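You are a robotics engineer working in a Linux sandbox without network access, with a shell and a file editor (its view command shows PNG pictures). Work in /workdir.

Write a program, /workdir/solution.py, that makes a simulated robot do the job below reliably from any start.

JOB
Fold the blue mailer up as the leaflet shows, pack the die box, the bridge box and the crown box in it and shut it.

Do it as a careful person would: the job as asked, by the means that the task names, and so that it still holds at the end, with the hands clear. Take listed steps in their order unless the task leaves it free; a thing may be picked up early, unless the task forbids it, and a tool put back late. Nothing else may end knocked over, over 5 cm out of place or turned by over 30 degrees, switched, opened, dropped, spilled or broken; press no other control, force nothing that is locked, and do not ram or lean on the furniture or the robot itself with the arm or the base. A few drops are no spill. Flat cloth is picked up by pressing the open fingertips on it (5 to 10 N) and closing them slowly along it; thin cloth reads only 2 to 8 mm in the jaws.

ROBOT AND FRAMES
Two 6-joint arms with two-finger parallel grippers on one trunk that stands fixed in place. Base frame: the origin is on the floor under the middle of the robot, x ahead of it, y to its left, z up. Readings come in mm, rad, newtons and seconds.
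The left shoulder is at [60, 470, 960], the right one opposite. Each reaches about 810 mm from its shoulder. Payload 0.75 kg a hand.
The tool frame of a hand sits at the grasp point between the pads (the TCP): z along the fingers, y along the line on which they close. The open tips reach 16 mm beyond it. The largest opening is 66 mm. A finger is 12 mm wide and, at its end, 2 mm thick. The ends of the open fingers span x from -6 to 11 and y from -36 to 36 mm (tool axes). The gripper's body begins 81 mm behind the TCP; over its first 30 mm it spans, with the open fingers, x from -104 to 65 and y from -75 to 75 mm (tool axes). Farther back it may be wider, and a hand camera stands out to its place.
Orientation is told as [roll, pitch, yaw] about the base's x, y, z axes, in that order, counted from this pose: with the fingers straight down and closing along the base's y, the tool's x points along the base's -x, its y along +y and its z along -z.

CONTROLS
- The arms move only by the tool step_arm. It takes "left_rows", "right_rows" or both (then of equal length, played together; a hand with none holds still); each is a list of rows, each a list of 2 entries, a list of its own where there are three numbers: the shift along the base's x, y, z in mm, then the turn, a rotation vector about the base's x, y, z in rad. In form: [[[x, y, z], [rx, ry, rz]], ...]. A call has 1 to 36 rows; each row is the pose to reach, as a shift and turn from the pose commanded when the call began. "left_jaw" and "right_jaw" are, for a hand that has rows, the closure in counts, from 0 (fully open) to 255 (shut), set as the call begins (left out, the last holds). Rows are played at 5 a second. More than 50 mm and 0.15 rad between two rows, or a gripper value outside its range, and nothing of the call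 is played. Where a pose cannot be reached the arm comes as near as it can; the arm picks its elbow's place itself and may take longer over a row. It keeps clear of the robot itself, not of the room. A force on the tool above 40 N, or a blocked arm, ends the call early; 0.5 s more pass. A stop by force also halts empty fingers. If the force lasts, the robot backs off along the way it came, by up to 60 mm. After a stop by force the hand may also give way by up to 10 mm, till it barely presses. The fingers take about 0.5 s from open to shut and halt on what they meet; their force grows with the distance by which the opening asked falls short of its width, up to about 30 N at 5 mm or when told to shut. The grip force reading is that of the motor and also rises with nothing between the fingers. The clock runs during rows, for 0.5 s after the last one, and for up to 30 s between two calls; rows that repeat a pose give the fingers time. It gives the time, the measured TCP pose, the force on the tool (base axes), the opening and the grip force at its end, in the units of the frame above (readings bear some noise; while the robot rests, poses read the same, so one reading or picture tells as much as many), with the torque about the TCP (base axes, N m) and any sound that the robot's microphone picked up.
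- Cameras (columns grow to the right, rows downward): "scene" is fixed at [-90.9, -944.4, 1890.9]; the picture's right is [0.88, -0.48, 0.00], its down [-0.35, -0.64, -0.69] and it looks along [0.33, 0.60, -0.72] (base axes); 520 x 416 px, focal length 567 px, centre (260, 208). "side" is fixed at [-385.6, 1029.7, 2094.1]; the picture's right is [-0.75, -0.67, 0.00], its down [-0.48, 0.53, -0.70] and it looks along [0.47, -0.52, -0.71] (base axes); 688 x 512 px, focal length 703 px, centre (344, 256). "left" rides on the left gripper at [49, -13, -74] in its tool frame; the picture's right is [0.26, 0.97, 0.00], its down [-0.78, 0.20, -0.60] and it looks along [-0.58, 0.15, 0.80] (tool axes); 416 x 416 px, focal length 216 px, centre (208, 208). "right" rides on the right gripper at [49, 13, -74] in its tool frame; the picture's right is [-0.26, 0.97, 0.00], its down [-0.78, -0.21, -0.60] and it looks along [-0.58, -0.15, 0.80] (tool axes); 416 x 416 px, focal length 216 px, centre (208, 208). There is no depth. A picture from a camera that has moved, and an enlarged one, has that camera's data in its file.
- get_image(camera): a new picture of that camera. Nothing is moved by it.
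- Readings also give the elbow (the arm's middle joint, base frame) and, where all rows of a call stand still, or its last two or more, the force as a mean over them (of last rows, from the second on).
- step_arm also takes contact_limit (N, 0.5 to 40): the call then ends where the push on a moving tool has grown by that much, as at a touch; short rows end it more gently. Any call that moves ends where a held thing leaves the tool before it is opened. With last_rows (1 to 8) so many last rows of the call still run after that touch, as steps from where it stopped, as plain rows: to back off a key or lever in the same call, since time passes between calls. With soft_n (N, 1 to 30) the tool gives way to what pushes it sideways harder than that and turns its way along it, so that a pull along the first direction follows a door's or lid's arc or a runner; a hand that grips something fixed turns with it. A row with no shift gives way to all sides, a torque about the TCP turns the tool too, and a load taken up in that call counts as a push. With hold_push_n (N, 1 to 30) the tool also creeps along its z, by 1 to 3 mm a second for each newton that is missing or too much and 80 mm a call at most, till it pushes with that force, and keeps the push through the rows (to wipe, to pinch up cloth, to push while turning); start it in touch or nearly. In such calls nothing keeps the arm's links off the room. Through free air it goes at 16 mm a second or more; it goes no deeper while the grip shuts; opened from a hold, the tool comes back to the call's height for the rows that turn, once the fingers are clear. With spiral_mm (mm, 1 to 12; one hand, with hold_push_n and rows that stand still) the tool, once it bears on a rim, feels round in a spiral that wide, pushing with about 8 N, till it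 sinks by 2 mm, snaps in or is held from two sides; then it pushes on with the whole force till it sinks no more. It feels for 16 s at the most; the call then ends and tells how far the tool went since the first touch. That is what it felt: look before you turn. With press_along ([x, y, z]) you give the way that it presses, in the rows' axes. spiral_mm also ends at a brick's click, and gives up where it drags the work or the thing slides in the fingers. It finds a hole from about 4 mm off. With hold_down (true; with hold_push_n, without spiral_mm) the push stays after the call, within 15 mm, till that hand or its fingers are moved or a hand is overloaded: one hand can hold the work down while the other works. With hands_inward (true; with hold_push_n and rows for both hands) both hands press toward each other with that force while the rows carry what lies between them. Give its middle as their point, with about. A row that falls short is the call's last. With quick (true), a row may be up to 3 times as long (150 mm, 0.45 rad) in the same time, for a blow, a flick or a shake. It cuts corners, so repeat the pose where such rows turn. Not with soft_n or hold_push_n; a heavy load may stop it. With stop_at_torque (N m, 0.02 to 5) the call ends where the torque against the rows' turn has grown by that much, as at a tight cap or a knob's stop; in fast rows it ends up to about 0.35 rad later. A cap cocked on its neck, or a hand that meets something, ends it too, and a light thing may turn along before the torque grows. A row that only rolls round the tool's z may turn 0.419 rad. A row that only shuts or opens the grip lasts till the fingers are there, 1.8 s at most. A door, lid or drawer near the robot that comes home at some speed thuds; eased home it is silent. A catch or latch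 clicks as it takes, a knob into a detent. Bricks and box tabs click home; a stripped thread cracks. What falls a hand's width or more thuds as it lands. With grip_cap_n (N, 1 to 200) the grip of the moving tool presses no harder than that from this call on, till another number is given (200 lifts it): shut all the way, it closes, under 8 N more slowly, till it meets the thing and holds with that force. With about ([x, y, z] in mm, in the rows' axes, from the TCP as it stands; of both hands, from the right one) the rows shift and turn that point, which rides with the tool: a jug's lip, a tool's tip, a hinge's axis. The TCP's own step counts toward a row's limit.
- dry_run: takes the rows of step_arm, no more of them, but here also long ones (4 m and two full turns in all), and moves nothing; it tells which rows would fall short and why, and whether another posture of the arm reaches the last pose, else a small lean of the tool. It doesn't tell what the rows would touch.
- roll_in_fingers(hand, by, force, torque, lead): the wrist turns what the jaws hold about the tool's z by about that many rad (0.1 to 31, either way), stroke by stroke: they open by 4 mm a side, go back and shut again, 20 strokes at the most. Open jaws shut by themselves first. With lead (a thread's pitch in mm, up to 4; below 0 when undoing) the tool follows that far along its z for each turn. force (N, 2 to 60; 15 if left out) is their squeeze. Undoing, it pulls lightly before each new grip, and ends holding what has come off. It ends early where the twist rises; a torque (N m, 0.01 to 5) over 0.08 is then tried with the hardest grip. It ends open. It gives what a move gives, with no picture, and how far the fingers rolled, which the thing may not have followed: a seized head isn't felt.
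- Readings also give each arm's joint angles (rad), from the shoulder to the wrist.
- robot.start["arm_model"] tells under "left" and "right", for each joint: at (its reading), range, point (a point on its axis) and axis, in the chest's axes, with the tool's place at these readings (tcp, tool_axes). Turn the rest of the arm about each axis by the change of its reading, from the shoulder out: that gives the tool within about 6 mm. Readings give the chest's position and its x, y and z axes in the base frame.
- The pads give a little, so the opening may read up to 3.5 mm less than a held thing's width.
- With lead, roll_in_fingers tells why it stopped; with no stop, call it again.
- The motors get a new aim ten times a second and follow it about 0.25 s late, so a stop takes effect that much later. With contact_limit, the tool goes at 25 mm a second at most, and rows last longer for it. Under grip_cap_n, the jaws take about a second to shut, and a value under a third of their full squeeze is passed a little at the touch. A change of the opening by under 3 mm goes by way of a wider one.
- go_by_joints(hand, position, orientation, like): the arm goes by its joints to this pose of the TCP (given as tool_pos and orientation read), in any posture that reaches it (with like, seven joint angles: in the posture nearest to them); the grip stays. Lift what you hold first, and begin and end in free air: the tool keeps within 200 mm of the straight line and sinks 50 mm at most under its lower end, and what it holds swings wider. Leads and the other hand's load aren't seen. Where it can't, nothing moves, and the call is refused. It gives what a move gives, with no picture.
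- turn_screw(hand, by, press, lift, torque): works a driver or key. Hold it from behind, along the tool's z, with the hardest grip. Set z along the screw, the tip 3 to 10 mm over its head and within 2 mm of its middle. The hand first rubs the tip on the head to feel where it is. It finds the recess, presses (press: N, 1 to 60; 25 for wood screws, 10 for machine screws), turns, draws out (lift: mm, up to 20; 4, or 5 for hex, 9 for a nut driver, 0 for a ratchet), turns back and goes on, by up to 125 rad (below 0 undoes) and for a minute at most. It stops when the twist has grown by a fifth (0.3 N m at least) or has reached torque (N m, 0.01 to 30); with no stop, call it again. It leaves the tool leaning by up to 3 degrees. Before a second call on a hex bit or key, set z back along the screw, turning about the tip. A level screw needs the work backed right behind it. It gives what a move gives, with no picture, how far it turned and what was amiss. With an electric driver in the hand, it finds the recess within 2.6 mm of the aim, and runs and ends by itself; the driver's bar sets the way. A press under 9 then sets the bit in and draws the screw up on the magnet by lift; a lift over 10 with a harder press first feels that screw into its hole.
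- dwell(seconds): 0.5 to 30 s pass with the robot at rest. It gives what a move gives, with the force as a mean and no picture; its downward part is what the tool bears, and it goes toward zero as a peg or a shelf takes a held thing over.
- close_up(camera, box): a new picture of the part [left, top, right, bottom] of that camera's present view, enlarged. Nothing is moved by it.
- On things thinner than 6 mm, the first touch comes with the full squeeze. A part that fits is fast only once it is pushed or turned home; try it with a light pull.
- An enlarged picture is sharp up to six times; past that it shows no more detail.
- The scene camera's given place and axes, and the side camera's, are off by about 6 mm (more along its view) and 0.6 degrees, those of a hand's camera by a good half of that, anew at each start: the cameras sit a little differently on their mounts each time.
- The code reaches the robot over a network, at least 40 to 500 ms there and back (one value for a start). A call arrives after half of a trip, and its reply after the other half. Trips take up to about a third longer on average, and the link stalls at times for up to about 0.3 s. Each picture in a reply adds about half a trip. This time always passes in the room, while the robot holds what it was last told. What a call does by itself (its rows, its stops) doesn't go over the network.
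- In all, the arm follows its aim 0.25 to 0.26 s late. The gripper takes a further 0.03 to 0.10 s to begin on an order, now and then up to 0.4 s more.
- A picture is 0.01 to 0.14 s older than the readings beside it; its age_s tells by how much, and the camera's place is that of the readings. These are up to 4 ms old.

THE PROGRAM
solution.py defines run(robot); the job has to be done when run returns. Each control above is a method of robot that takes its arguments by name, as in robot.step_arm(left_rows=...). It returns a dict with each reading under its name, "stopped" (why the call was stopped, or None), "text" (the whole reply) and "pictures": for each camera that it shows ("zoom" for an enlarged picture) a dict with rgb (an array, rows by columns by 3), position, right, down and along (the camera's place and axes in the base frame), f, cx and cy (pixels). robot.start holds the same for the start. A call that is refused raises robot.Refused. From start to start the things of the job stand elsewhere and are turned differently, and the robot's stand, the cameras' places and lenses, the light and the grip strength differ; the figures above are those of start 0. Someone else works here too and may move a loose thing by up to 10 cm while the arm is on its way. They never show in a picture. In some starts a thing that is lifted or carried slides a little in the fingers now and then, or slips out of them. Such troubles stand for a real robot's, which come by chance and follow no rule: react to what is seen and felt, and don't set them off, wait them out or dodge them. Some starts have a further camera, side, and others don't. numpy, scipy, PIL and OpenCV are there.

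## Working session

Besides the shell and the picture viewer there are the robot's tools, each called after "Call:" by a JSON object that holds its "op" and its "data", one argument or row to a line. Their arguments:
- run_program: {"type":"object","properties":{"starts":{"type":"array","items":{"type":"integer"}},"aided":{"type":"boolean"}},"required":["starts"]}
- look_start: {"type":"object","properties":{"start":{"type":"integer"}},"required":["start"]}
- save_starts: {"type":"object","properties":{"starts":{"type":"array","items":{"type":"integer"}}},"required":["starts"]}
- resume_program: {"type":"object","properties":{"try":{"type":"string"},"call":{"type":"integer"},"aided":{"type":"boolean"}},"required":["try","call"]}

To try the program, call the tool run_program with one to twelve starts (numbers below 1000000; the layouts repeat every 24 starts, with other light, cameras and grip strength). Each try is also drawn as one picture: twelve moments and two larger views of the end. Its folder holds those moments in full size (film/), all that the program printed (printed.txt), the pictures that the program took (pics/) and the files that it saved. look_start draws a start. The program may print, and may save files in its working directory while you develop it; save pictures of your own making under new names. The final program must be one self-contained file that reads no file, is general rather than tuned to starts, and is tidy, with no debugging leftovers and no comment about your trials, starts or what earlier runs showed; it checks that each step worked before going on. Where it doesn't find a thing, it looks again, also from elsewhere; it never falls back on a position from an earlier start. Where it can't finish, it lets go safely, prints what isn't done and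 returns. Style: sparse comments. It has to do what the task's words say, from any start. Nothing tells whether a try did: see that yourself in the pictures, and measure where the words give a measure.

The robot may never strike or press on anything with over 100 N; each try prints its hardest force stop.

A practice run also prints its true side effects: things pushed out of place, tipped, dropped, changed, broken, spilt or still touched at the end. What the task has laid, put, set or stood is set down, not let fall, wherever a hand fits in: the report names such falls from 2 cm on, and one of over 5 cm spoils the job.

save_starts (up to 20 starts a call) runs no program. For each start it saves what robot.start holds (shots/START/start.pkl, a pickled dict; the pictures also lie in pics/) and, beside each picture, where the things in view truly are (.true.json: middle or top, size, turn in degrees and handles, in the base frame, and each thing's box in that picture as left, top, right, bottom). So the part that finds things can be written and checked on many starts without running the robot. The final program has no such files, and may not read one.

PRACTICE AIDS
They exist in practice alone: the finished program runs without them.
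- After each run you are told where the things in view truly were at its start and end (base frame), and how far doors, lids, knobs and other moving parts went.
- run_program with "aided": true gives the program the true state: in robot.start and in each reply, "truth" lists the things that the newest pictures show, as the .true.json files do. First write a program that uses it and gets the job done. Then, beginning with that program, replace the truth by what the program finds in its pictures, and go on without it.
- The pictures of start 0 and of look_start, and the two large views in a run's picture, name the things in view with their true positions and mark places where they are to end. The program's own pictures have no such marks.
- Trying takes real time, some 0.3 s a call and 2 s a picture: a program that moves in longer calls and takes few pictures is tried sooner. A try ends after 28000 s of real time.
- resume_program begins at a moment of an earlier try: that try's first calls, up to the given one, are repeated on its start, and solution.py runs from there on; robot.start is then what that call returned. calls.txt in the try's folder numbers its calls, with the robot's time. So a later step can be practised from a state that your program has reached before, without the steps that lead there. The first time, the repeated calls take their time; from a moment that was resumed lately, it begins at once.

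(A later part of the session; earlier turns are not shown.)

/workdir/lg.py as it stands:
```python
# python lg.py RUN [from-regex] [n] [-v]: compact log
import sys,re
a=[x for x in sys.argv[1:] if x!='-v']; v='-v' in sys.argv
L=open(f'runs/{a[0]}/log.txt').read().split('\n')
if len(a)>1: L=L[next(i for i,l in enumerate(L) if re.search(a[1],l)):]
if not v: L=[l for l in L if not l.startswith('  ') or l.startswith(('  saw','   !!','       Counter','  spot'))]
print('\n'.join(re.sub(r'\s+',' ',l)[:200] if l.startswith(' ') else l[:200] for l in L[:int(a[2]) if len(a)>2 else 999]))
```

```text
truly, at the end (base frame, mm): blue mailer middle [359.0, 124.0, 741.0], turned -82.0 degrees; die box middle [358.0, 164.0, 753.0], turned -82.0 degrees; blue mailer inside top [363.0, 124.0, 743.0], turned -82.0 degrees; bridge box middle [391.0, 99.0, 752.0], turned 99.0 degrees; crown box middle [345.0, 95.0, 752.0], turned -82.0 degrees; blue mailer right wall top middle [372.0, 39.0, 807.0], turned to 87.1 degrees (shut 90.0, open 0.0); blue mailer left wall top middle [347.0, 208.0, 807.0], turned to 86.5 degrees (shut 90.0, open 0.0); blue mailer right front ear middle [337.0, 34.0, 775.0], turned to 89.4 degrees (shut 90.0, open 0.0); blue mailer right outer wall middle [372.0, 36.0, 774.0], turned to 89.5 degrees (shut 90.0, open 0.0); blue mailer left back ear middle [382.0, 213.0, 775.0], turned to 89.4 degrees (shut 90.0, open 0.0); blue mailer left outer wall middle [347.0, 211.0, 774.0], turned to 89.5 degrees (shut 90.0, open 0.0); blue mailer right inner wall middle [371.0, 43.0, 775.0], turned to 92.3 degrees (shut 90.0, open 0.0); blue mailer left inner wall middle [348.0, 204.0, 775.0], turned to 92.9 degrees (shut 90.0, open 0.0); blue mailer left lid wing middle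 [358.0, 200.0, 780.0], turned to 93.0 degrees (shut 90.0, open 0.0); blue mailer right lid wing middle [380.0, 49.0, 780.0], turned to 90.7 degrees (shut 90.0, open 0.0); blue mailer right back ear middle [406.0, 44.0, 775.0], turned to 89.4 degrees (shut 90.0, open 0.0)
truly, parts that move: blue mailer front wall turns from 90 (shut) to 0 (open) degrees: 0 at the start, 0 to 88.3 on the way, 83.8 at the end; blue mailer back wall turns from 90 (shut) to 0 (open) degrees: -0 at the start, -0.1 to 88.4 on the way, 83.8 at the end; blue mailer left outer wall turns from 90 (shut) to 0 (open) degrees: -0 at the start, -0.1 to 90.6 on the way, 89.5 at the end; blue mailer left front ear turns from 90 (shut) to 0 (open) degrees: -0 at the start, -1 to 157.5 on the way, 89.4 at the end; blue mailer left back ear turns from 90 (shut) to 0 (open) degrees: 0 at the start, 0 to 97.7 on the way, 89.4 at the end; blue mailer right outer wall turns from 90 (shut) to 0 (open) degrees: -0 at the start, -1.8 to 91.4 on the way, 89.5 at the end; blue mailer left wall top turns from 90 (shut) to 0 (open) degrees: 0 at the start, -1.3 to 89.3 on the way, 86.5 at the end; blue mailer right front ear turns from 90 (shut) to 0 (open) degrees: -0 at the start, -134.9 to 163.2 on the way, 89.4 at the end
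DONE 765 77 {'push the board aside': 4, 'raise the left inner wall': 2, 'let go of the mailer': 4, 'steady the mailer from the left': 2, 'push the board back': 2}

start 26: the program ran to its end; ended at 1065 s after 640 calls; force stops 0; side effects: none; picture: runs/110_start26/film.png
truly, at the start (base frame, mm): blue mailer middle [359.0, 93.0, 741.0], turned -118.0 degrees; die box middle [530.0, -238.0, 755.0], turned -118.0 degrees; blue mailer inside top [363.0, 91.0, 743.0], turned -118.0 degrees; bridge box middle [460.0, -191.0, 754.0], turned -124.0 degrees; crown box middle [393.0, -147.0, 754.0], turned -130.0 degrees; blue mailer right outer wall middle [303.0, -14.0, 741.0], turned to -0.0 degrees (shut 90.0, open 0.0); blue mailer front wall middle [281.0, 134.0, 741.0], turned to 0.0 degrees (shut 90.0, open 0.0); blue mailer back wall middle [438.0, 51.0, 741.0], turned to -0.0 degrees (shut 90.0, open 0.0); blue mailer right front ear middle [230.0, 37.0, 741.0], turned to -0.0 degrees (shut 90.0, open 0.0); blue mailer right back ear middle [385.0, -46.0, 741.0], turned to 0.0 degrees (shut 90.0, open 0.0); blue mailer right wall top middle [286.0, -46.0, 741.0], turned to 0.0 degrees (shut 90.0, open 0.0); dispatch board middle [464.0, -194.0, 742.0], turned -124.0 degrees; blue mailer left outer wall middle [416.0, 200.0, 741.0], turned to -0.0 degrees (shut 90.0, open 0.0); blue mailer right inner wall middle [269.0, -77.0, 741.0], turned to 0.0 degrees (shut 90.0, open 0.0); blue mailer left front ear middle [334.0, 231.0, 741.0], turned to -0.0 degrees (shut 90.0, open 0.0); blue mailer left back ear middle [488.0, 149.0, 741.0], turned to 0.0 degrees (shut 90.0, open 0.0)
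truly, at the end (base frame, mm): blue mailer middle [358.0, 124.0, 741.0], turned -84.0 degrees; die box middle [360.0, 167.0, 753.0], turned 97.0 degrees; blue mailer inside top [362.0, 124.0, 743.0], turned -84.0 degrees; bridge box middle [388.0, 99.0, 752.0], turned -84.0 degrees; crown box middle [343.0, 95.0, 752.0], turned 5.0 degrees; dispatch board middle [457.0, -215.0, 742.0], turned -114.0 degrees; blue mailer left wall top middle [348.0, 209.0, 807.0], turned to 85.5 degrees (shut 90.0, open 0.0); blue mailer right wall top middle [367.0, 39.0, 807.0], turned to 86.5 degrees (shut 90.0, open 0.0); blue mailer left outer wall middle [348.0, 212.0, 774.0], turned to 89.5 degrees (shut 90.0, open 0.0); blue mailer left back ear middle [383.0, 212.0, 775.0], turned to 89.4 degrees (shut 90.0, open 0.0); blue mailer right outer wall middle [367.0, 36.0, 774.0], turned to 89.5 degrees (shut 90.0, open 0.0); blue mailer right front ear middle [332.0, 35.0, 775.0], turned to 89.4 degrees (shut 90.0, open 0.0); blue mailer left inner wall middle [349.0, 205.0, 775.0], turned to 93.8 degrees (shut 90.0, open 0.0); blue mailer left lid wing middle [359.0, 200.0, 780.0], turned to 92.4 degrees (shut 90.0, open 0.0); blue mailer right inner wall middle [366.0, 43.0, 775.0], turned to 92.9 degrees (shut 90.0, open 0.0); blue mailer left front ear middle [314.0, 205.0, 775.0], turned to 89.4 degrees (shut 90.0, open 0.0)
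truly, parts that move: blue mailer right outer wall turns from 90 (shut) to 0 (open) degrees: -0 at the start, -2.2 to 91.5 on the way, 89.5 at the end; blue mailer front wall turns from 90 (shut) to 0 (open) degrees: 0 at the start, 0 to 88.2 on the way, 83.9 at the end; blue mailer back wall turns from 90 (shut) to 0 (open) degrees: -0 at the start, -0.2 to 89.7 on the way, 83.7 at the end; blue mailer right front ear turns from 90 (shut) to 0 (open) degrees: -0 at the start, -134.7 to 163.1 on the way, 89.4 at the end; blue mailer right back ear turns from 90 (shut) to 0 (open) degrees: 0 at the start, -3.2 to 170 on the way, 89.5 at the end; blue mailer right wall top turns from 90 (shut) to 0 (open) degrees: 0 at the start, -0.3 to 90 on the way, 86.5 at the end; blue mailer left outer wall turns from 90 (shut) to 0 (open) degrees: -0 at the start, -0.2 to 90.6 on the way, 89.5 at the end; blue mailer right inner wall turns from 90 (shut) to 0 (open) degrees: 0 at the start, 0 to 109.6 on the way, 92.9 at the end
DONE 640 70 {'raise the left inner wall': 2, 'let go of the mailer': 4, 'steady the mailer from the left': 2}

start 28: the program ran to its end; ended at 822 s after 620 calls; force stops 0; side effects: none; picture: runs/110_start28/film.png
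truly, at the start (base frame, mm): blue mailer middle [378.0, 133.0, 741.0], turned -71.0 degrees; die box middle [531.0, -130.0, 755.0], turned -53.0 degrees; blue mailer inside top [382.0, 134.0, 743.0], turned -71.0 degrees; bridge box middle [458.0, -174.0, 754.0], turned -59.0 degrees; crown box middle [390.0, -216.0, 754.0], turned -65.0 degrees; blue mailer front wall middle [295.0, 104.0, 741.0], turned to 0.0 degrees (shut 90.0, open 0.0); dispatch board middle [463.0, -171.0, 742.0], turned -59.0 degrees; blue mailer left front ear middle [259.0, 208.0, 741.0], turned to -0.0 degrees (shut 90.0, open 0.0); blue mailer right front ear middle [332.0, 0.0, 741.0], turned to -0.0 degrees (shut 90.0, open 0.0); blue mailer right inner wall middle [442.0, -48.0, 741.0], turned to 0.0 degrees (shut 90.0, open 0.0); blue mailer left outer wall middle [338.0, 247.0, 741.0], turned to -0.0 degrees (shut 90.0, open 0.0); blue mailer right wall top middle [430.0, -15.0, 741.0], turned to 0.0 degrees (shut 90.0, open 0.0); blue mailer left wall top middle [327.0, 281.0, 741.0], turned to 0.0 degrees (shut 90.0, open 0.0); blue mailer right outer wall middle [418.0, 19.0, 741.0], turned to -0.0 degrees (shut 90.0, open 0.0); blue mailer back wall middle [463.0, 162.0, 741.0], turned to -0.0 degrees (shut 90.0, open 0.0); blue mailer left back ear middle [425.0, 266.0, 741.0], turned to 0.0 degrees (shut 90.0, open 0.0)
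truly, at the end (base frame, mm): blue mailer middle [359.0, 71.0, 741.0], turned -81.0 degrees; die box middle [531.0, -130.0, 755.0], turned -53.0 degrees; blue mailer inside top [363.0, 71.0, 743.0], turned -81.0 degrees; bridge box middle [458.0, -174.0, 754.0], turned -59.0 degrees; crown box middle [390.0, -216.0, 754.0], turned -65.0 degrees; blue mailer left lid wing middle [413.0, 181.0, 861.0], turned to 0.3 degrees (shut 90.0, open 0.0); blue mailer right lid wing middle [444.0, -18.0, 861.0], turned to -0.8 degrees (shut 90.0, open 0.0); blue mailer left wall top middle [346.0, 155.0, 807.0], turned to 87.4 degrees (shut 90.0, open 0.0); dispatch board middle [463.0, -171.0, 742.0], turned -59.0 degrees; blue mailer left back ear middle [381.0, 160.0, 775.0], turned to 89.4 degrees (shut 90.0, open 0.0); blue mailer left outer wall middle [346.0, 158.0, 774.0], turned to 89.5 degrees (shut 90.0, open 0.0); blue mailer left inner wall middle [347.0, 151.0, 775.0], turned to 91.9 degrees (shut 90.0, open 0.0); blue mailer left front ear middle [313.0, 150.0, 775.0], turned to 89.5 degrees (shut 90.0, open 0.0); blue mailer tuck flap middle [438.0, 83.0, 944.0], turned to -0.0 degrees (shut 90.0, open 0.0); blue mailer right wall top middle [372.0, -13.0, 807.0], turned to 88.3 degrees (shut 90.0, open 0.0); blue mailer right back ear middle [407.0, -8.0, 775.0], turned to 89.4 degrees (shut 90.0, open 0.0)
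truly, parts that move: blue mailer front wall turns from 90 (shut) to 0 (open) degrees: 0 at the start, 0 to 89.4 on the way, 85.5 at the end; blue mailer left front ear turns from 90 (shut) to 0 (open) degrees: -0 at the start, -1.3 to 156.9 on the way, 89.5 at the end; blue mailer right front ear turns from 90 (shut) to 0 (open) degrees: -0 at the start, -134.6 to 157.9 on the way, 89.5 at the end; blue mailer right inner wall turns from 90 (shut) to 0 (open) degrees: 0 at the start, 0 to 109.3 on the way, 91 at the end; blue mailer left outer wall turns from 90 (shut) to 0 (open) degrees: -0 at the start, -0.2 to 90.8 on the way, 89.5 at the end; blue mailer right wall top turns from 90 (shut) to 0 (open) degrees: 0 at the start, -0.3 to 89.8 on the way, 88.3 at the end; blue mailer left wall top turns from 90 (shut) to 0 (open) degrees: 0 at the start, -1 to 89.6 on the way, 87.4 at the end; blue mailer right outer wall turns from 90 (shut) to 0 (open) degrees: -0 at the start, -1.6 to 90.8 on the way, 89.5 at the end
FAILED 620 Trouble('could not pack the die box') {'raise the left inner wall': 2, 'let go of the mailer': 2, 'pack the die box': 7}

start 29: the program ran to its end; ended at 1106 s after 710 calls; force stops 0; side effects: none; picture: runs/110_start29/film.png
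truly, at the start (base frame, mm): blue mailer middle [389.0, 149.0, 741.0], turned -81.0 degrees; die box middle [626.0, -119.0, 755.0], turned -50.0 degrees; blue mailer inside top [393.0, 149.0, 743.0], turned -81.0 degrees; bridge box middle [556.0, -167.0, 754.0], turned -56.0 degrees; crown box middle [490.0, -212.0, 754.0], turned -62.0 degrees; blue mailer front wall middle [301.0, 136.0, 741.0], turned to 0.0 degrees (shut 90.0, open 0.0); blue mailer left front ear middle [286.0, 245.0, 741.0], turned to -0.0 degrees (shut 90.0, open 0.0); blue mailer right front ear middle [318.0, 27.0, 741.0], turned to -0.0 degrees (shut 90.0, open 0.0); blue mailer left outer wall middle [371.0, 269.0, 741.0], turned to -0.0 degrees (shut 90.0, open 0.0); blue mailer right outer wall middle [407.0, 29.0, 741.0], turned to -0.0 degrees (shut 90.0, open 0.0); blue mailer back wall middle [477.0, 162.0, 741.0], turned to -0.0 degrees (shut 90.0, open 0.0); blue mailer left wall top middle [366.0, 304.0, 741.0], turned to 0.0 degrees (shut 90.0, open 0.0); blue mailer right wall top middle [412.0, -6.0, 741.0], turned to 0.0 degrees (shut 90.0, open 0.0); blue mailer left back ear middle [459.0, 271.0, 741.0], turned to 0.0 degrees (shut 90.0, open 0.0); blue mailer right back ear middle [492.0, 53.0, 741.0], turned to 0.0 degrees (shut 90.0, open 0.0); blue mailer left inner wall middle [360.0, 339.0, 741.0], turned to 0.0 degrees (shut 90.0, open 0.0)
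truly, at the end (base frame, mm): blue mailer middle [360.0, 129.0, 741.0], turned -84.0 degrees; die box middle [363.0, 171.0, 753.0], turned -83.0 degrees; blue mailer inside top [364.0, 130.0, 743.0], turned -84.0 degrees; bridge box middle [388.0, 102.0, 752.0], turned -85.0 degrees; blue mailer right wall top middle [369.0, 44.0, 807.0], turned to 86.5 degrees (shut 90.0, open 0.0); blue mailer left wall top middle [352.0, 214.0, 807.0], turned to 86.6 degrees (shut 90.0, open 0.0); blue mailer right outer wall middle [369.0, 41.0, 774.0], turned to 89.5 degrees (shut 90.0, open 0.0); blue mailer right front ear middle [334.0, 41.0, 775.0], turned to 89.4 degrees (shut 90.0, open 0.0); blue mailer left outer wall middle [352.0, 217.0, 774.0], turned to 89.5 degrees (shut 90.0, open 0.0); blue mailer left back ear middle [387.0, 218.0, 775.0], turned to 89.4 degrees (shut 90.0, open 0.0); blue mailer right inner wall middle [369.0, 48.0, 775.0], turned to 92.8 degrees (shut 90.0, open 0.0); blue mailer left inner wall middle [352.0, 210.0, 775.0], turned to 92.8 degrees (shut 90.0, open 0.0); blue mailer left lid wing middle [362.0, 206.0, 780.0], turned to 91.2 degrees (shut 90.0, open 0.0); blue mailer right lid wing middle [378.0, 53.0, 780.0], turned to 89.1 degrees (shut 90.0, open 0.0); blue mailer right back ear middle [404.0, 48.0, 775.0], turned to 89.4 degrees (shut 90.0, open 0.0); blue mailer left front ear middle [317.0, 211.0, 775.0], turned to 89.4 degrees (shut 90.0, open 0.0)
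truly, parts that move: blue mailer front wall turns from 90 (shut) to 0 (open) degrees: 0 at the start, 0 to 88.3 on the way, 83.8 at the end; blue mailer left front ear turns from 90 (shut) to 0 (open) degrees: -0 at the start, -0 to 157.2 on the way, 89.4 at the end; blue mailer right front ear turns from 90 (shut) to 0 (open) degrees: -0 at the start, -134.4 to 158.9 on the way, 89.4 at the end; blue mailer left outer wall turns from 90 (shut) to 0 (open) degrees: -0 at the start, -0.1 to 90.8 on the way, 89.5 at the end; blue mailer right outer wall turns from 90 (shut) to 0 (open) degrees: -0 at the start, -1.8 to 91.2 on the way, 89.5 at the end; blue mailer back wall turns from 90 (shut) to 0 (open) degrees: -0 at the start, -0.4 to 88.7 on the way, 83.7 at the end; blue mailer left wall top turns from 90 (shut) to 0 (open) degrees: 0 at the start, -1 to 89.3 on the way, 86.6 at the end; blue mailer right wall top turns from 90 (shut) to 0 (open) degrees: 0 at the start, -0.4 to 88.7 on the way, 86.5 at the end
DONE 710 83 {'raise the left inner wall': 2, 'fold the front wall': 3, 'flat': 2, 'make room to fold the front wall': 2, 'let go of the mailer': 4, 'steady the mailer from the left': 2, 'draw the mailer to the right hand': 2, 'lock the right side': 2}

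start 33: the program ran to its end; ended at 1340 s after 670 calls; force stops 0; side effects: none; picture: runs/110_start33/film.png
truly, at the start (base frame, mm): blue mailer middle [364.0, 79.0, 741.0], turned -64.0 degrees; die box middle [528.0, -155.0, 755.0], turned -58.0 degrees; blue mailer inside top [367.0, 81.0, 743.0], turned -64.0 degrees; bridge box middle [452.0, -193.0, 754.0], turned -64.0 degrees; crown box middle [380.0, -228.0, 754.0], turned -70.0 degrees; blue mailer left outer wall middle [311.0, 188.0, 741.0], turned to -0.0 degrees (shut 90.0, open 0.0); blue mailer front wall middle [284.0, 41.0, 741.0], turned to 0.0 degrees (shut 90.0, open 0.0); blue mailer left front ear middle [237.0, 140.0, 741.0], turned to -0.0 degrees (shut 90.0, open 0.0); blue mailer back wall middle [444.0, 118.0, 741.0], turned to -0.0 degrees (shut 90.0, open 0.0); blue mailer left wall top middle [295.0, 220.0, 741.0], turned to 0.0 degrees (shut 90.0, open 0.0); blue mailer left back ear middle [394.0, 217.0, 741.0], turned to 0.0 degrees (shut 90.0, open 0.0); blue mailer left inner wall middle [280.0, 252.0, 741.0], turned to 0.0 degrees (shut 90.0, open 0.0); blue mailer right outer wall middle [417.0, -29.0, 741.0], turned to -0.0 degrees (shut 90.0, open 0.0); blue mailer right front ear middle [333.0, -58.0, 741.0], turned to -0.0 degrees (shut 90.0, open 0.0); blue mailer right back ear middle [491.0, 19.0, 741.0], turned to 0.0 degrees (shut 90.0, open 0.0); blue mailer lid middle [522.0, 157.0, 741.0], turned to -0.0 degrees (shut 90.0, open 0.0)
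truly, at the end (base frame, mm): blue mailer middle [365.0, 124.0, 741.0], turned -84.0 degrees; blue mailer inside top [369.0, 125.0, 743.0], turned -84.0 degrees; crown box middle [351.0, 97.0, 752.0], turned -85.0 degrees; dispatch board middle [457.0, -192.0, 742.0], turned -64.0 degrees; blue mailer left wall top middle [356.0, 209.0, 807.0], turned to 86.4 degrees (shut 90.0, open 0.0); blue mailer right wall top middle [375.0, 40.0, 807.0], turned to 87.1 degrees (shut 90.0, open 0.0); folded teal shirt middle [479.0, 543.0, 769.0], turned -89.0 degrees; blue mailer left outer wall middle [356.0, 212.0, 774.0], turned to 89.5 degrees (shut 90.0, open 0.0); blue mailer left back ear middle [391.0, 213.0, 775.0], turned to 89.4 degrees (shut 90.0, open 0.0); blue mailer right outer wall middle [375.0, 36.0, 774.0], turned to 89.5 degrees (shut 90.0, open 0.0); blue mailer right front ear middle [340.0, 36.0, 775.0], turned to 89.4 degrees (shut 90.0, open 0.0); blue mailer left inner wall middle [357.0, 205.0, 775.0], turned to 92.9 degrees (shut 90.0, open 0.0); blue mailer left lid wing middle [367.0, 200.0, 780.0], turned to 94.4 degrees (shut 90.0, open 0.0); blue mailer right inner wall middle [374.0, 43.0, 775.0], turned to 92.3 degrees (shut 90.0, open 0.0); blue mailer left front ear middle [322.0, 205.0, 775.0], turned to 89.4 degrees (shut 90.0, open 0.0); blue mailer right lid wing middle [383.0, 50.0, 780.0], turned to 92.7 degrees (shut 90.0, open 0.0)
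truly, parts that move: blue mailer left outer wall turns from 90 (shut) to 0 (open) degrees: -0 at the start, -0.2 to 90.5 on the way, 89.5 at the end; blue mailer front wall turns from 90 (shut) to 0 (open) degrees: 0 at the start, 0 to 88.2 on the way, 83.8 at the end; blue mailer left front ear turns from 90 (shut) to 0 (open) degrees: -0 at the start, -0.4 to 157.3 on the way, 89.4 at the end; blue mailer back wall turns from 90 (shut) to 0 (open) degrees: -0 at the start, -0.1 to 88.2 on the way, 83.8 at the end; blue mailer left wall top turns from 90 (shut) to 0 (open) degrees: 0 at the start, -1.4 to 90 on the way, 86.4 at the end; blue mailer left back ear turns from 90 (shut) to 0 (open) degrees: 0 at the start, 0 to 93.6 on the way, 89.4 at the end; blue mailer left inner wall turns from 90 (shut) to 0 (open) degrees: 0 at the start, 0 to 107.3 on the way, 92.9 at the end; blue mailer right outer wall turns from 90 (shut) to 0 (open) degrees: -0 at the start, -2.1 to 91.2 on the way, 89.5 at the end
DONE 670 77 {'raise the left inner wall': 2, 'fold the front wall': 2, 'let go of the mailer': 4, 'steady the mailer from the left': 2, 'lock the right side': 2}
```

```bash
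cd /workdir; for s in 0 3; do echo "=== $s"; python lg.py 110_start$s '^fold the back wall' 14 -v | grep -v Counter | cut -c1-200; done; for s in 1 7 19 21 26 28 29 33; do grep -A4 "  raised" runs/110_start$s/log.txt | grep "raised\|taken" | cut -c1-140; done
```

```text
=== 0
fold the back wall
 left z[-0.58, -0.14, -0.8]>[0.67, -0.14, -0.73] x[ 0.8 -0.1 -0.6] other at[ 0. -45. 5.9] z[0.11, 0.41, -0.91] x[ 0.8 -0.5 -0.1] gap 36
 raised #290 at[35.4 88.6 49.2] e[-0.1 -1.8 2.2] F[ 4. -3. 8.] w1.8 [375.0, 112.0, 741.0] 76.8 83.4 78.5
 right z[-0.1, 0.88, -0.46]>[-0.02, 0.88, -0.47] x[-0.2 -0.5 -0.9] other at[35.5 90.4 46.9] z[0.67, -0.14, -0.73] x[ 0.7 -0.1 0.7] gap 105
could not fold the back wall: the pinch missed the back
 guesses [1249, 1312]
 saw z15 #305 t490 [380.9 119.7] 4.5 e[ 66.9 -29.3 -0.5] 23.5 0.04 fr=74(57) ba=68(42) li=0(-3) lbe=80(87) rbe=13(1) rw=39(-0)
 guesses [2857, 2865]
 saw z16 #305 t490 [316.1 153.6] -18.5 e[ 2.1 4.6 -0.5] 0.5 0.60 fr=74(57) ba=42 lfe=84(80) lbe=80(87) rbe=4(1) rw=3(-0)
move the blank between the hands
could not move the blank between the hands: the hands cannot get at the front
=== 3
fold the back wall
 left z[-0.58, -0.14, -0.8]>[0.67, -0.14, -0.73] x[ 0.8 -0.1 -0.6] other at[ 15. -62. 5.3] z[0.24, 0.73, -0.64] x[-0.2 -0.6 -0.8] gap 37
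 raised #306 at[36. 88.7 50.1] e[ 0.5 -1.7 3.2] F[ 1. -1. 13.] w1.7 [380.0, 115.0, 741.0] 77.9 83.6 80.1
 right z[-0.1, 0.88, -0.46]>[-0.02, 0.88, -0.47] x[-0.2 -0.5 -0.9] other at[35.5 90.4 46.9] z[0.67, -0.14, -0.73] x[ 0.7 -0.1 0.7] gap 105
could not fold the back wall: the pinch missed the back
 guesses [1275, 1283]
 saw z16 #322 t485 [377.4 118.5] 4.8 e[ 63.4 -33.5 -0.5] 22.8 0.03 fr=79(64) ba=68(43) li=1(-4) lbe=80(87) rbe=6(1) rw=44(-0)
 guesses [3081, 3098]
 saw z17 #322 t485 [314.6 152.3] -19.0 e[ 0.6 0.3 -0.5] -1.0 0.61 fr=79(64) ba=41(43) li=1(-4) lbe=80(87) rbe=4(1) rw=3(-0)
move the blank between the hands
could not move the blank between the hands: the hands cannot get at the front
  raised #241 at[40.3 89.3 51. ] e[-0.3 -1.1  2.2] F[3. 1. 6.] w2.1 [354.0, 123.0, 741.0]  70.2 83.7 78.2
  taken #248 at[ 68.1 -72.8  34. ] e[0.6 1.2 0.3] F[-8. -6.  5.] w2.0 [354.0, 124.0, 742.0]  70.3 None 79.4
  raised #367 at[36.6 88.4 52.5] e[ 1.1 -2.   5.5] F[-1.  2. 11.] w2.4 [388.0, 115.0, 741.0]  68.6 83.5 79.8
  taken #373 at[ 62.5 -73.9  34.6] e[-1.4  0.1 -0.1] F[-10.  -7.   5.] w3.4 [385.0, 117.0, 742.0]  71.1 None 82.4
  raised #310 at[37.  89.2 49.3] e[ 1.5 -1.2  2.4] F[1. 2. 8.] w1.8 [357.0, 119.0, 741.0]  74.9 83.6 80.3
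  taken #316 at[ 63.7 -74.   33.7] e[-0.1 -0.  -1. ] F[-7. -6.  6.] w2.0 [357.0, 119.0, 742.0]  75.5 None 80.9
  raised #291 at[37.  90.9 49.2] e[1.5 0.5 2.3] F[3. 1. 6.] w2.0 [359.0, 123.0, 741.0]  76.5 83.5 79.0
  taken #300 at[ 62.6 -73.6  34.3] e[-1.3  0.4 -0.4] F[ 9.  6. -1.] w2.1 [358.0, 125.0, 743.0]  76.8 None 80.8
  raised #218 at[29.8 94.  45.4] e[-1.8 -0.6  1.1] F[ 0. -1.  8.] w1.8 [356.0, 121.0, 741.0]  82.2 83.6 71.1
  taken #224 at[ 59.6 -74.5  34.8] e[-0.6 -0.5 -0.6] F[-7. -8.  5.] w2.0 [355.0, 121.0, 742.0]  82.3 None 71.4
  raised #193 at[42.8 88.9 53.8] e[ 2.2 -1.5  4.9] F[ 1.  3. 10.] w1.8 [355.0, 130.0, 741.0]  70.6 83.5 79.9
  taken #199 at[ 67.  -74.6  33.2] e[-0.5 -0.6 -0.6] F[-13. -10.   6.] w2.2 [356.0, 130.0, 742.0]  70.8 None 80.2
  raised #233 at[34.7 90.5 47.8] e[-0.8  0.2  0.9] F[1. 2. 8.] w2.0 [381.0, 120.0, 741.0]  75.5 83.5 79.8
  taken #239 at[ 63.9 -74.1  33.7] e[ 0.  -0.1 -1. ] F[-13. -11.   6.] w2.5 [381.0, 120.0, 742.0]  75.7 None 80.6
  raised #217 at[40.4 88.7 50.4] e[-0.2 -1.7  1.6] F[ 3. -2.  7.] w2.1 [366.0, 119.0, 741.0]  69.9 83.6 78.9
  taken #223 at[ 67.8 -74.4  32.5] e[ 0.3 -0.4 -1.3] F[-12.  -8.   5.] w2.7 [366.0, 119.0, 743.0]  69.6 None 79.4
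```

```bash
cd /workdir && echo == 1; python lg.py 110_start1 '^let go of' 400 -v | sed -n '/^pack the die/,$p' | head -36 | cut -c1-200;  echo == 28; python lg.py 110_start28 '^pack the die' 14 -v | cut -c1-200; grep -B3 -m1 "^pack the die" runs/110_start28/log.txt | cut -c1-200
```

```text
== 1
pack the die box
 spot die box [ 513.6 -213. 745. ] 159 e[ 2.6 -3. ] -0 z755.0 tilt0
 grasp (180, -4, 0) seat (8, 12) slant 13
 gripped #474 at[ 109.3 -294. 6.6] e[-1.8 -0.9 -1.3] F[-7. -2. 5.] w49.0 [358.0, 66.0, 741.0] 
 saw z29 #481 t781 [363.8 63.7] 7.9 e[ 5.8 -2.3 0.5] -0.1 0.56
 set #484 at[ 2. 34.4 11.8] e[-1.7 -1.7 -0.3] F[-1. -1. 6.] w49.0 [358.0, 66.0, 741.0] 
 spot die box [358.1 99.2 743. ] 97 local[-0.8 36. ] e[ 5.1 -0.8] -2 z753.0 tilt0
pack the bridge box
 spot bridge box [ 553.5 -137.1 745. ] 153 e[ 3.5 -3.1] 0 z754.0 tilt0
 spot bridge box [ 553.8 -136.6 745. ] 153 e[ 3.8 -2.6] 0 z754.0 tilt0
 spot bridge box [ 553.8 -136.6 745. ] 153 e[ 3.8 -2.6] 0 z754.0 tilt0
 spot bridge box [ 554.8 -137.2 745. ] 153 e[ 4.8 -3.2] 0 z754.0 tilt0
 spot bridge box [ 554.1 -136.1 745. ] 153 e[ 4.1 -2.1] 0 z754.0 tilt0
the bridge box was not packed: the bridge box kept moving
 spot bridge box [ 553.8 -136.6 745. ] 153 e[ 3.8 -2.6] 0 z754.0 tilt0
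pack the bridge box
 spot bridge box [ 552.6 -136.5 745. ] 153 e[ 2.6 -2.5] 0 z754.0 tilt0
 spot bridge box [ 553.7 -135.8 745. ] 153 e[ 3.7 -1.8] 0 z754.0 tilt0
 grasp (0, -24, 0) seat (24, 12) slant 12
 gripped #535 at[ 161.9 -223.7 9.6] e[1.3 0.1 0.1] F[-6. -4. 3.] w54.8 [358.0, 66.0, 741.0] 
 saw z30 #543 t913 [363.9 63.9] 7.8 e[ 5.9 -2.1 0.5] -0.2 0.69 ri=95(91)
 set #549 at[ 28.7 -27.2 17.3] e[0.7 1.6 5.1] F[ -7. -13. 10.] w54.8 [359.0, 69.0, 741.0] 
 spot bridge box [393.7 39.5 743. ] 98 local[ 26.2 -28.3] e[ 4.7 -3.5] 0 z752.0 tilt0
pack the crown box
 spot crown box [591.1 -66.9 745. ] 145 e[ 4.1 -2.9] -1 z754.0 tilt0
 spot crown box [590.4 -67.8 745. ] 145 e[ 3.4 -3.8] -1 z754.0 tilt0
 spot crown box [592.6 -65.9 745. ] 145 e[ 5.6 -1.9] -1 z754.0 tilt0
 spot crown box [591.1 -66.3 745. ] 146 e[ 4.1 -2.3] -0 z754.0 tilt0
 spot crown box [591.1 -66.3 745. ] 146 e[ 4.1 -2.3] -0 z754.0 tilt0
the crown box was not packed: the crown box kept moving
 spot crown box [591.9 -66.7 745. ] 146 e[ 4.9 -2.7] -0 z754.0 tilt0
pack the crown box
 spot crown box [591.6 -67.2 745. ] 145 e[ 4.6 -3.2] -1 z754.0 tilt0
 spot crown box [591.5 -66.4 745. ] 145 e[ 4.5 -2.4] -1 z754.0 tilt0
 spot crown box [591.8 -65.9 745. ] 145 e[ 4.8 -1.9] -1 z754.0 tilt0
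 spot crown box [591.1 -66.8 745. ] 145 e[ 4.1 -2.8] -1 z754.0 tilt0
== 28
pack the die box
 spot die box [ 531.9 -142.3 745. ] 127 e[ 0.9 -12.3] -0 z755.0 tilt0
 spot die box [ 532.4 -142. 745. ] 127 e[ 1.4 -12. ] -0 z755.0 tilt0
 spot die box [ 532.3 -142.8 745. ] 128 e[ 1.3 -12.8] 1 z755.0 tilt0
 spot die box [ 532.8 -141.7 745. ] 127 e[ 1.8 -11.7] -0 z755.0 tilt0
 spot die box [ 531.9 -142.4 745. ] 127 e[ 0.9 -12.4] 0 z755.0 tilt0
the die box was not packed: the die box kept moving
 spot die box [ 531.9 -142.3 745. ] 127 e[ 0.9 -12.3] -0 z755.0 tilt0
pack the die box
 spot die box [ 532. -141.6 745. ] 127 e[ 1. -11.6] -0 z755.0 tilt0
 spot die box [ 533.3 -141.3 745. ] 127 e[ 2.3 -11.3] -0 z755.0 tilt0
 spot die box [ 533.5 -142.6 745. ] 127 e[ 2.5 -12.6] -0 z755.0 tilt0
 spot die box [ 531.4 -139.8 745. ] 126 e[ 0.4 -9.8] -1 z755.0 tilt0
 spot die box [ 532. -141.5 745. ] 127 e[ 1. -11.5] 0 z755.0 tilt0
  saw z25 #402 t608 [358.5  98. ] 4.6 e[ 5.5 -7.  -0.5] -0.4 0.71 rfe=84(90) rt=87 ri=93(91)
let go of the mailer
  saw z26 #411 t625 [364.7  62.6] 7.5 e[ 5.7 -8.4  0.5] -1.5 0.62 rfe=90?
pack the die box
```

```bash
cd /workdir && sed -n '300,330p' runs/110_start3/calls.txt | cut -c1-200; ls runs/110_start3/film; ls runs/110_start3/pics | grep png | tail -22 | tr '\n' ' '
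```

```text
300 451.1 s step_arm
301 455.7 s step_arm
302 456.9 s step_arm
303 458.2 s step_arm
304 462.9 s step_arm
305 463.6 s step_arm
306 463.7 s get_image
307 465.7 s step_arm
308 467.8 s step_arm
309 470.1 s step_arm
310 471.7 s step_arm
311 472.5 s step_arm
312 473.2 s step_arm
313 474.4 s step_arm
314 475.5 s step_arm
315 477.0 s step_arm
316 478.1 s step_arm
317 479.7 s step_arm
318 480.5 s step_arm
319 485.0 s step_arm
320 485.1 s close_up
321 485.2 s close_up
322 485.3 s get_image
323 497.1 s step_arm
324 498.7 s step_arm
325 500.3 s step_arm
326 500.3 s close_up
327 500.4 s close_up
328 500.5 s get_image
329 503.1 s step_arm
330 504.7 s step_arm
00_0s.png
01_20s.png
02_48s.png
03_79s.png
04_104s.png
05_132s.png
06_165s.png
07_206s.png
08_257s.png
09_341s.png
10_424s.png
11_514s.png
335_zoom.png 336_zoom.png 337_left.png 348_left.png 363_zoom.png 364_zoom.png 365_left.png 370_zoom.png 371_zoom.png 372_left.png 376_zoom.png 377_zoom.png 378_left.png 380_zoom.png 381_zoom.png 382_left.png 384_zoom.png 385_zoom.png 386_left.png 388_zoom.png 389_zoom.png 390_left.png 
```

View /workdir/runs/110_start3/film.png

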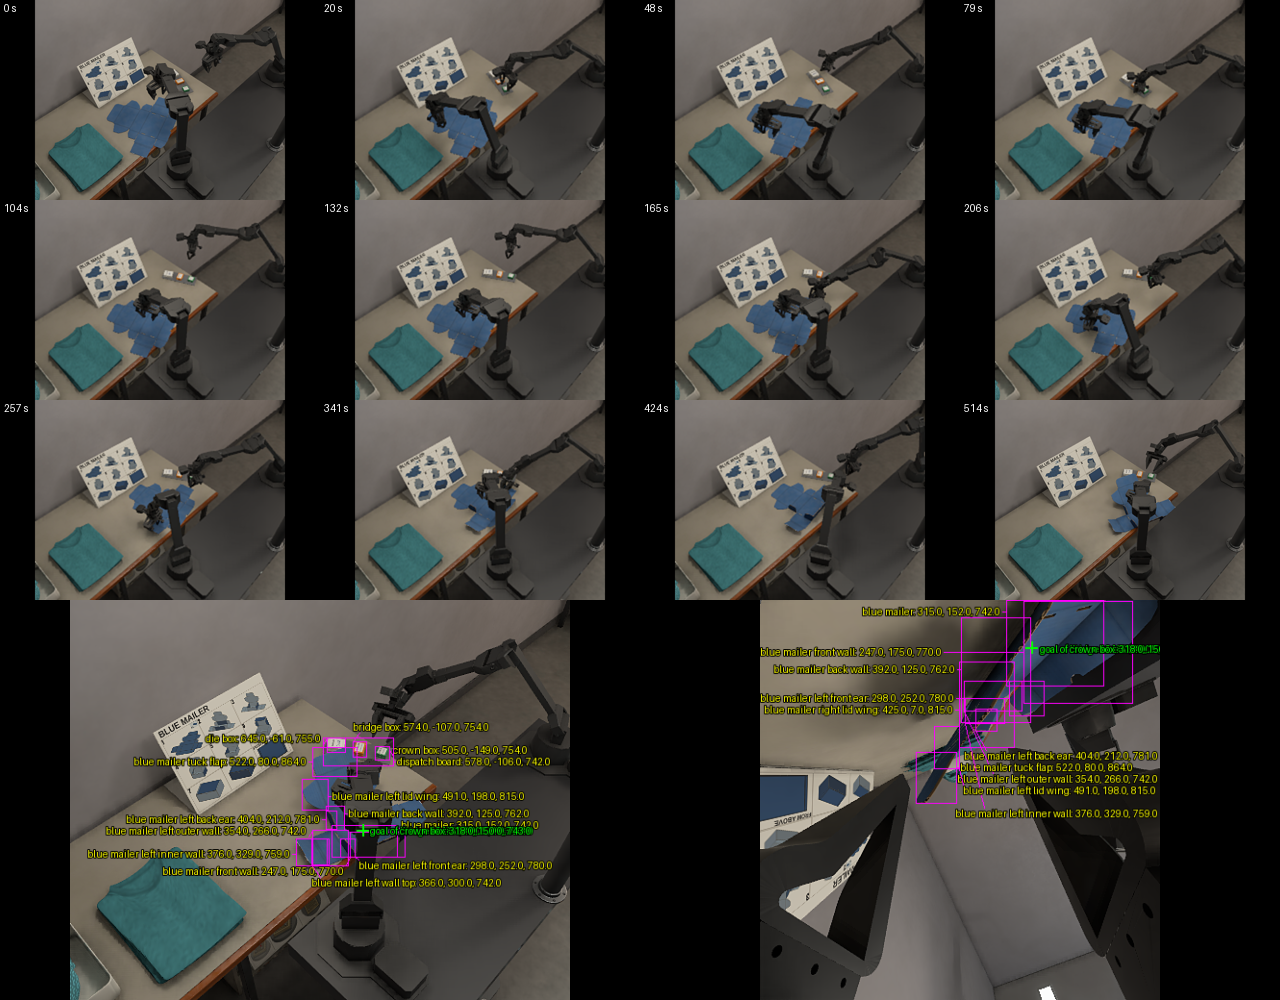

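```bash
cd /workdir && wc -l src/*.py && ls runs | tail -15
```

```text
   251 src/arm.py
   173 src/board.py
    90 src/boxes.py
    79 src/calib.py
    20 src/e1.py
    33 src/e10.py
    16 src/e11.py
    26 src/e12.py
    12 src/e13.py
     8 src/e14.py
    10 src/e15.py
    15 src/e16.py
    18 src/e17.py
    13 src/e18.py
    29 src/e19.py
    27 src/e2.py
     6 src/e20.py
    35 src/e21.py
    29 src/e22.py
    35 src/e23.py
    23 src/e24.py
    27 src/e25.py
    42 src/e26.py
    27 src/e27.py
    23 src/e28.py
    14 src/e29.py
    17 src/e3.py
    15 src/e30.py
    25 src/e31.py
    17 src/e32.py
    14 src/e33.py
    26 src/e34.py
    17 src/e35.py
    15 src/e36.py
    21 src/e37.py
    12 src/e38.py
    15 src/e39.py
    32 src/e4.py
    11 src/e40.py
    19 src/e41.py
    13 src/e42.py
    15 src/e43.py
    15 src/e44.py
     7 src/e45.py
    14 src/e46.py
    19 src/e47.py
     7 src/e48.py
     9 src/e49.py
    28 src/e5.py
    21 src/e6.py
    11 src/e7.py
    29 src/e8.py
     9 src/e9.py
   119 src/eyes.py
    48 src/head.py
   728 src/job.py
   701 src/job_ctx14.py
   154 src/model.py
   145 src/pack.py
   222 src/task.py
   267 src/vision.py
   156 src/x_dev.py
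    75 src/x_lib.py
  4149 total
109_start21
109_start3
109_start6
109_start7
109_start8
110_start0
110_start1
110_start19
110_start21
110_start26
110_start28
110_start29
110_start3
110_start33
110_start7
```

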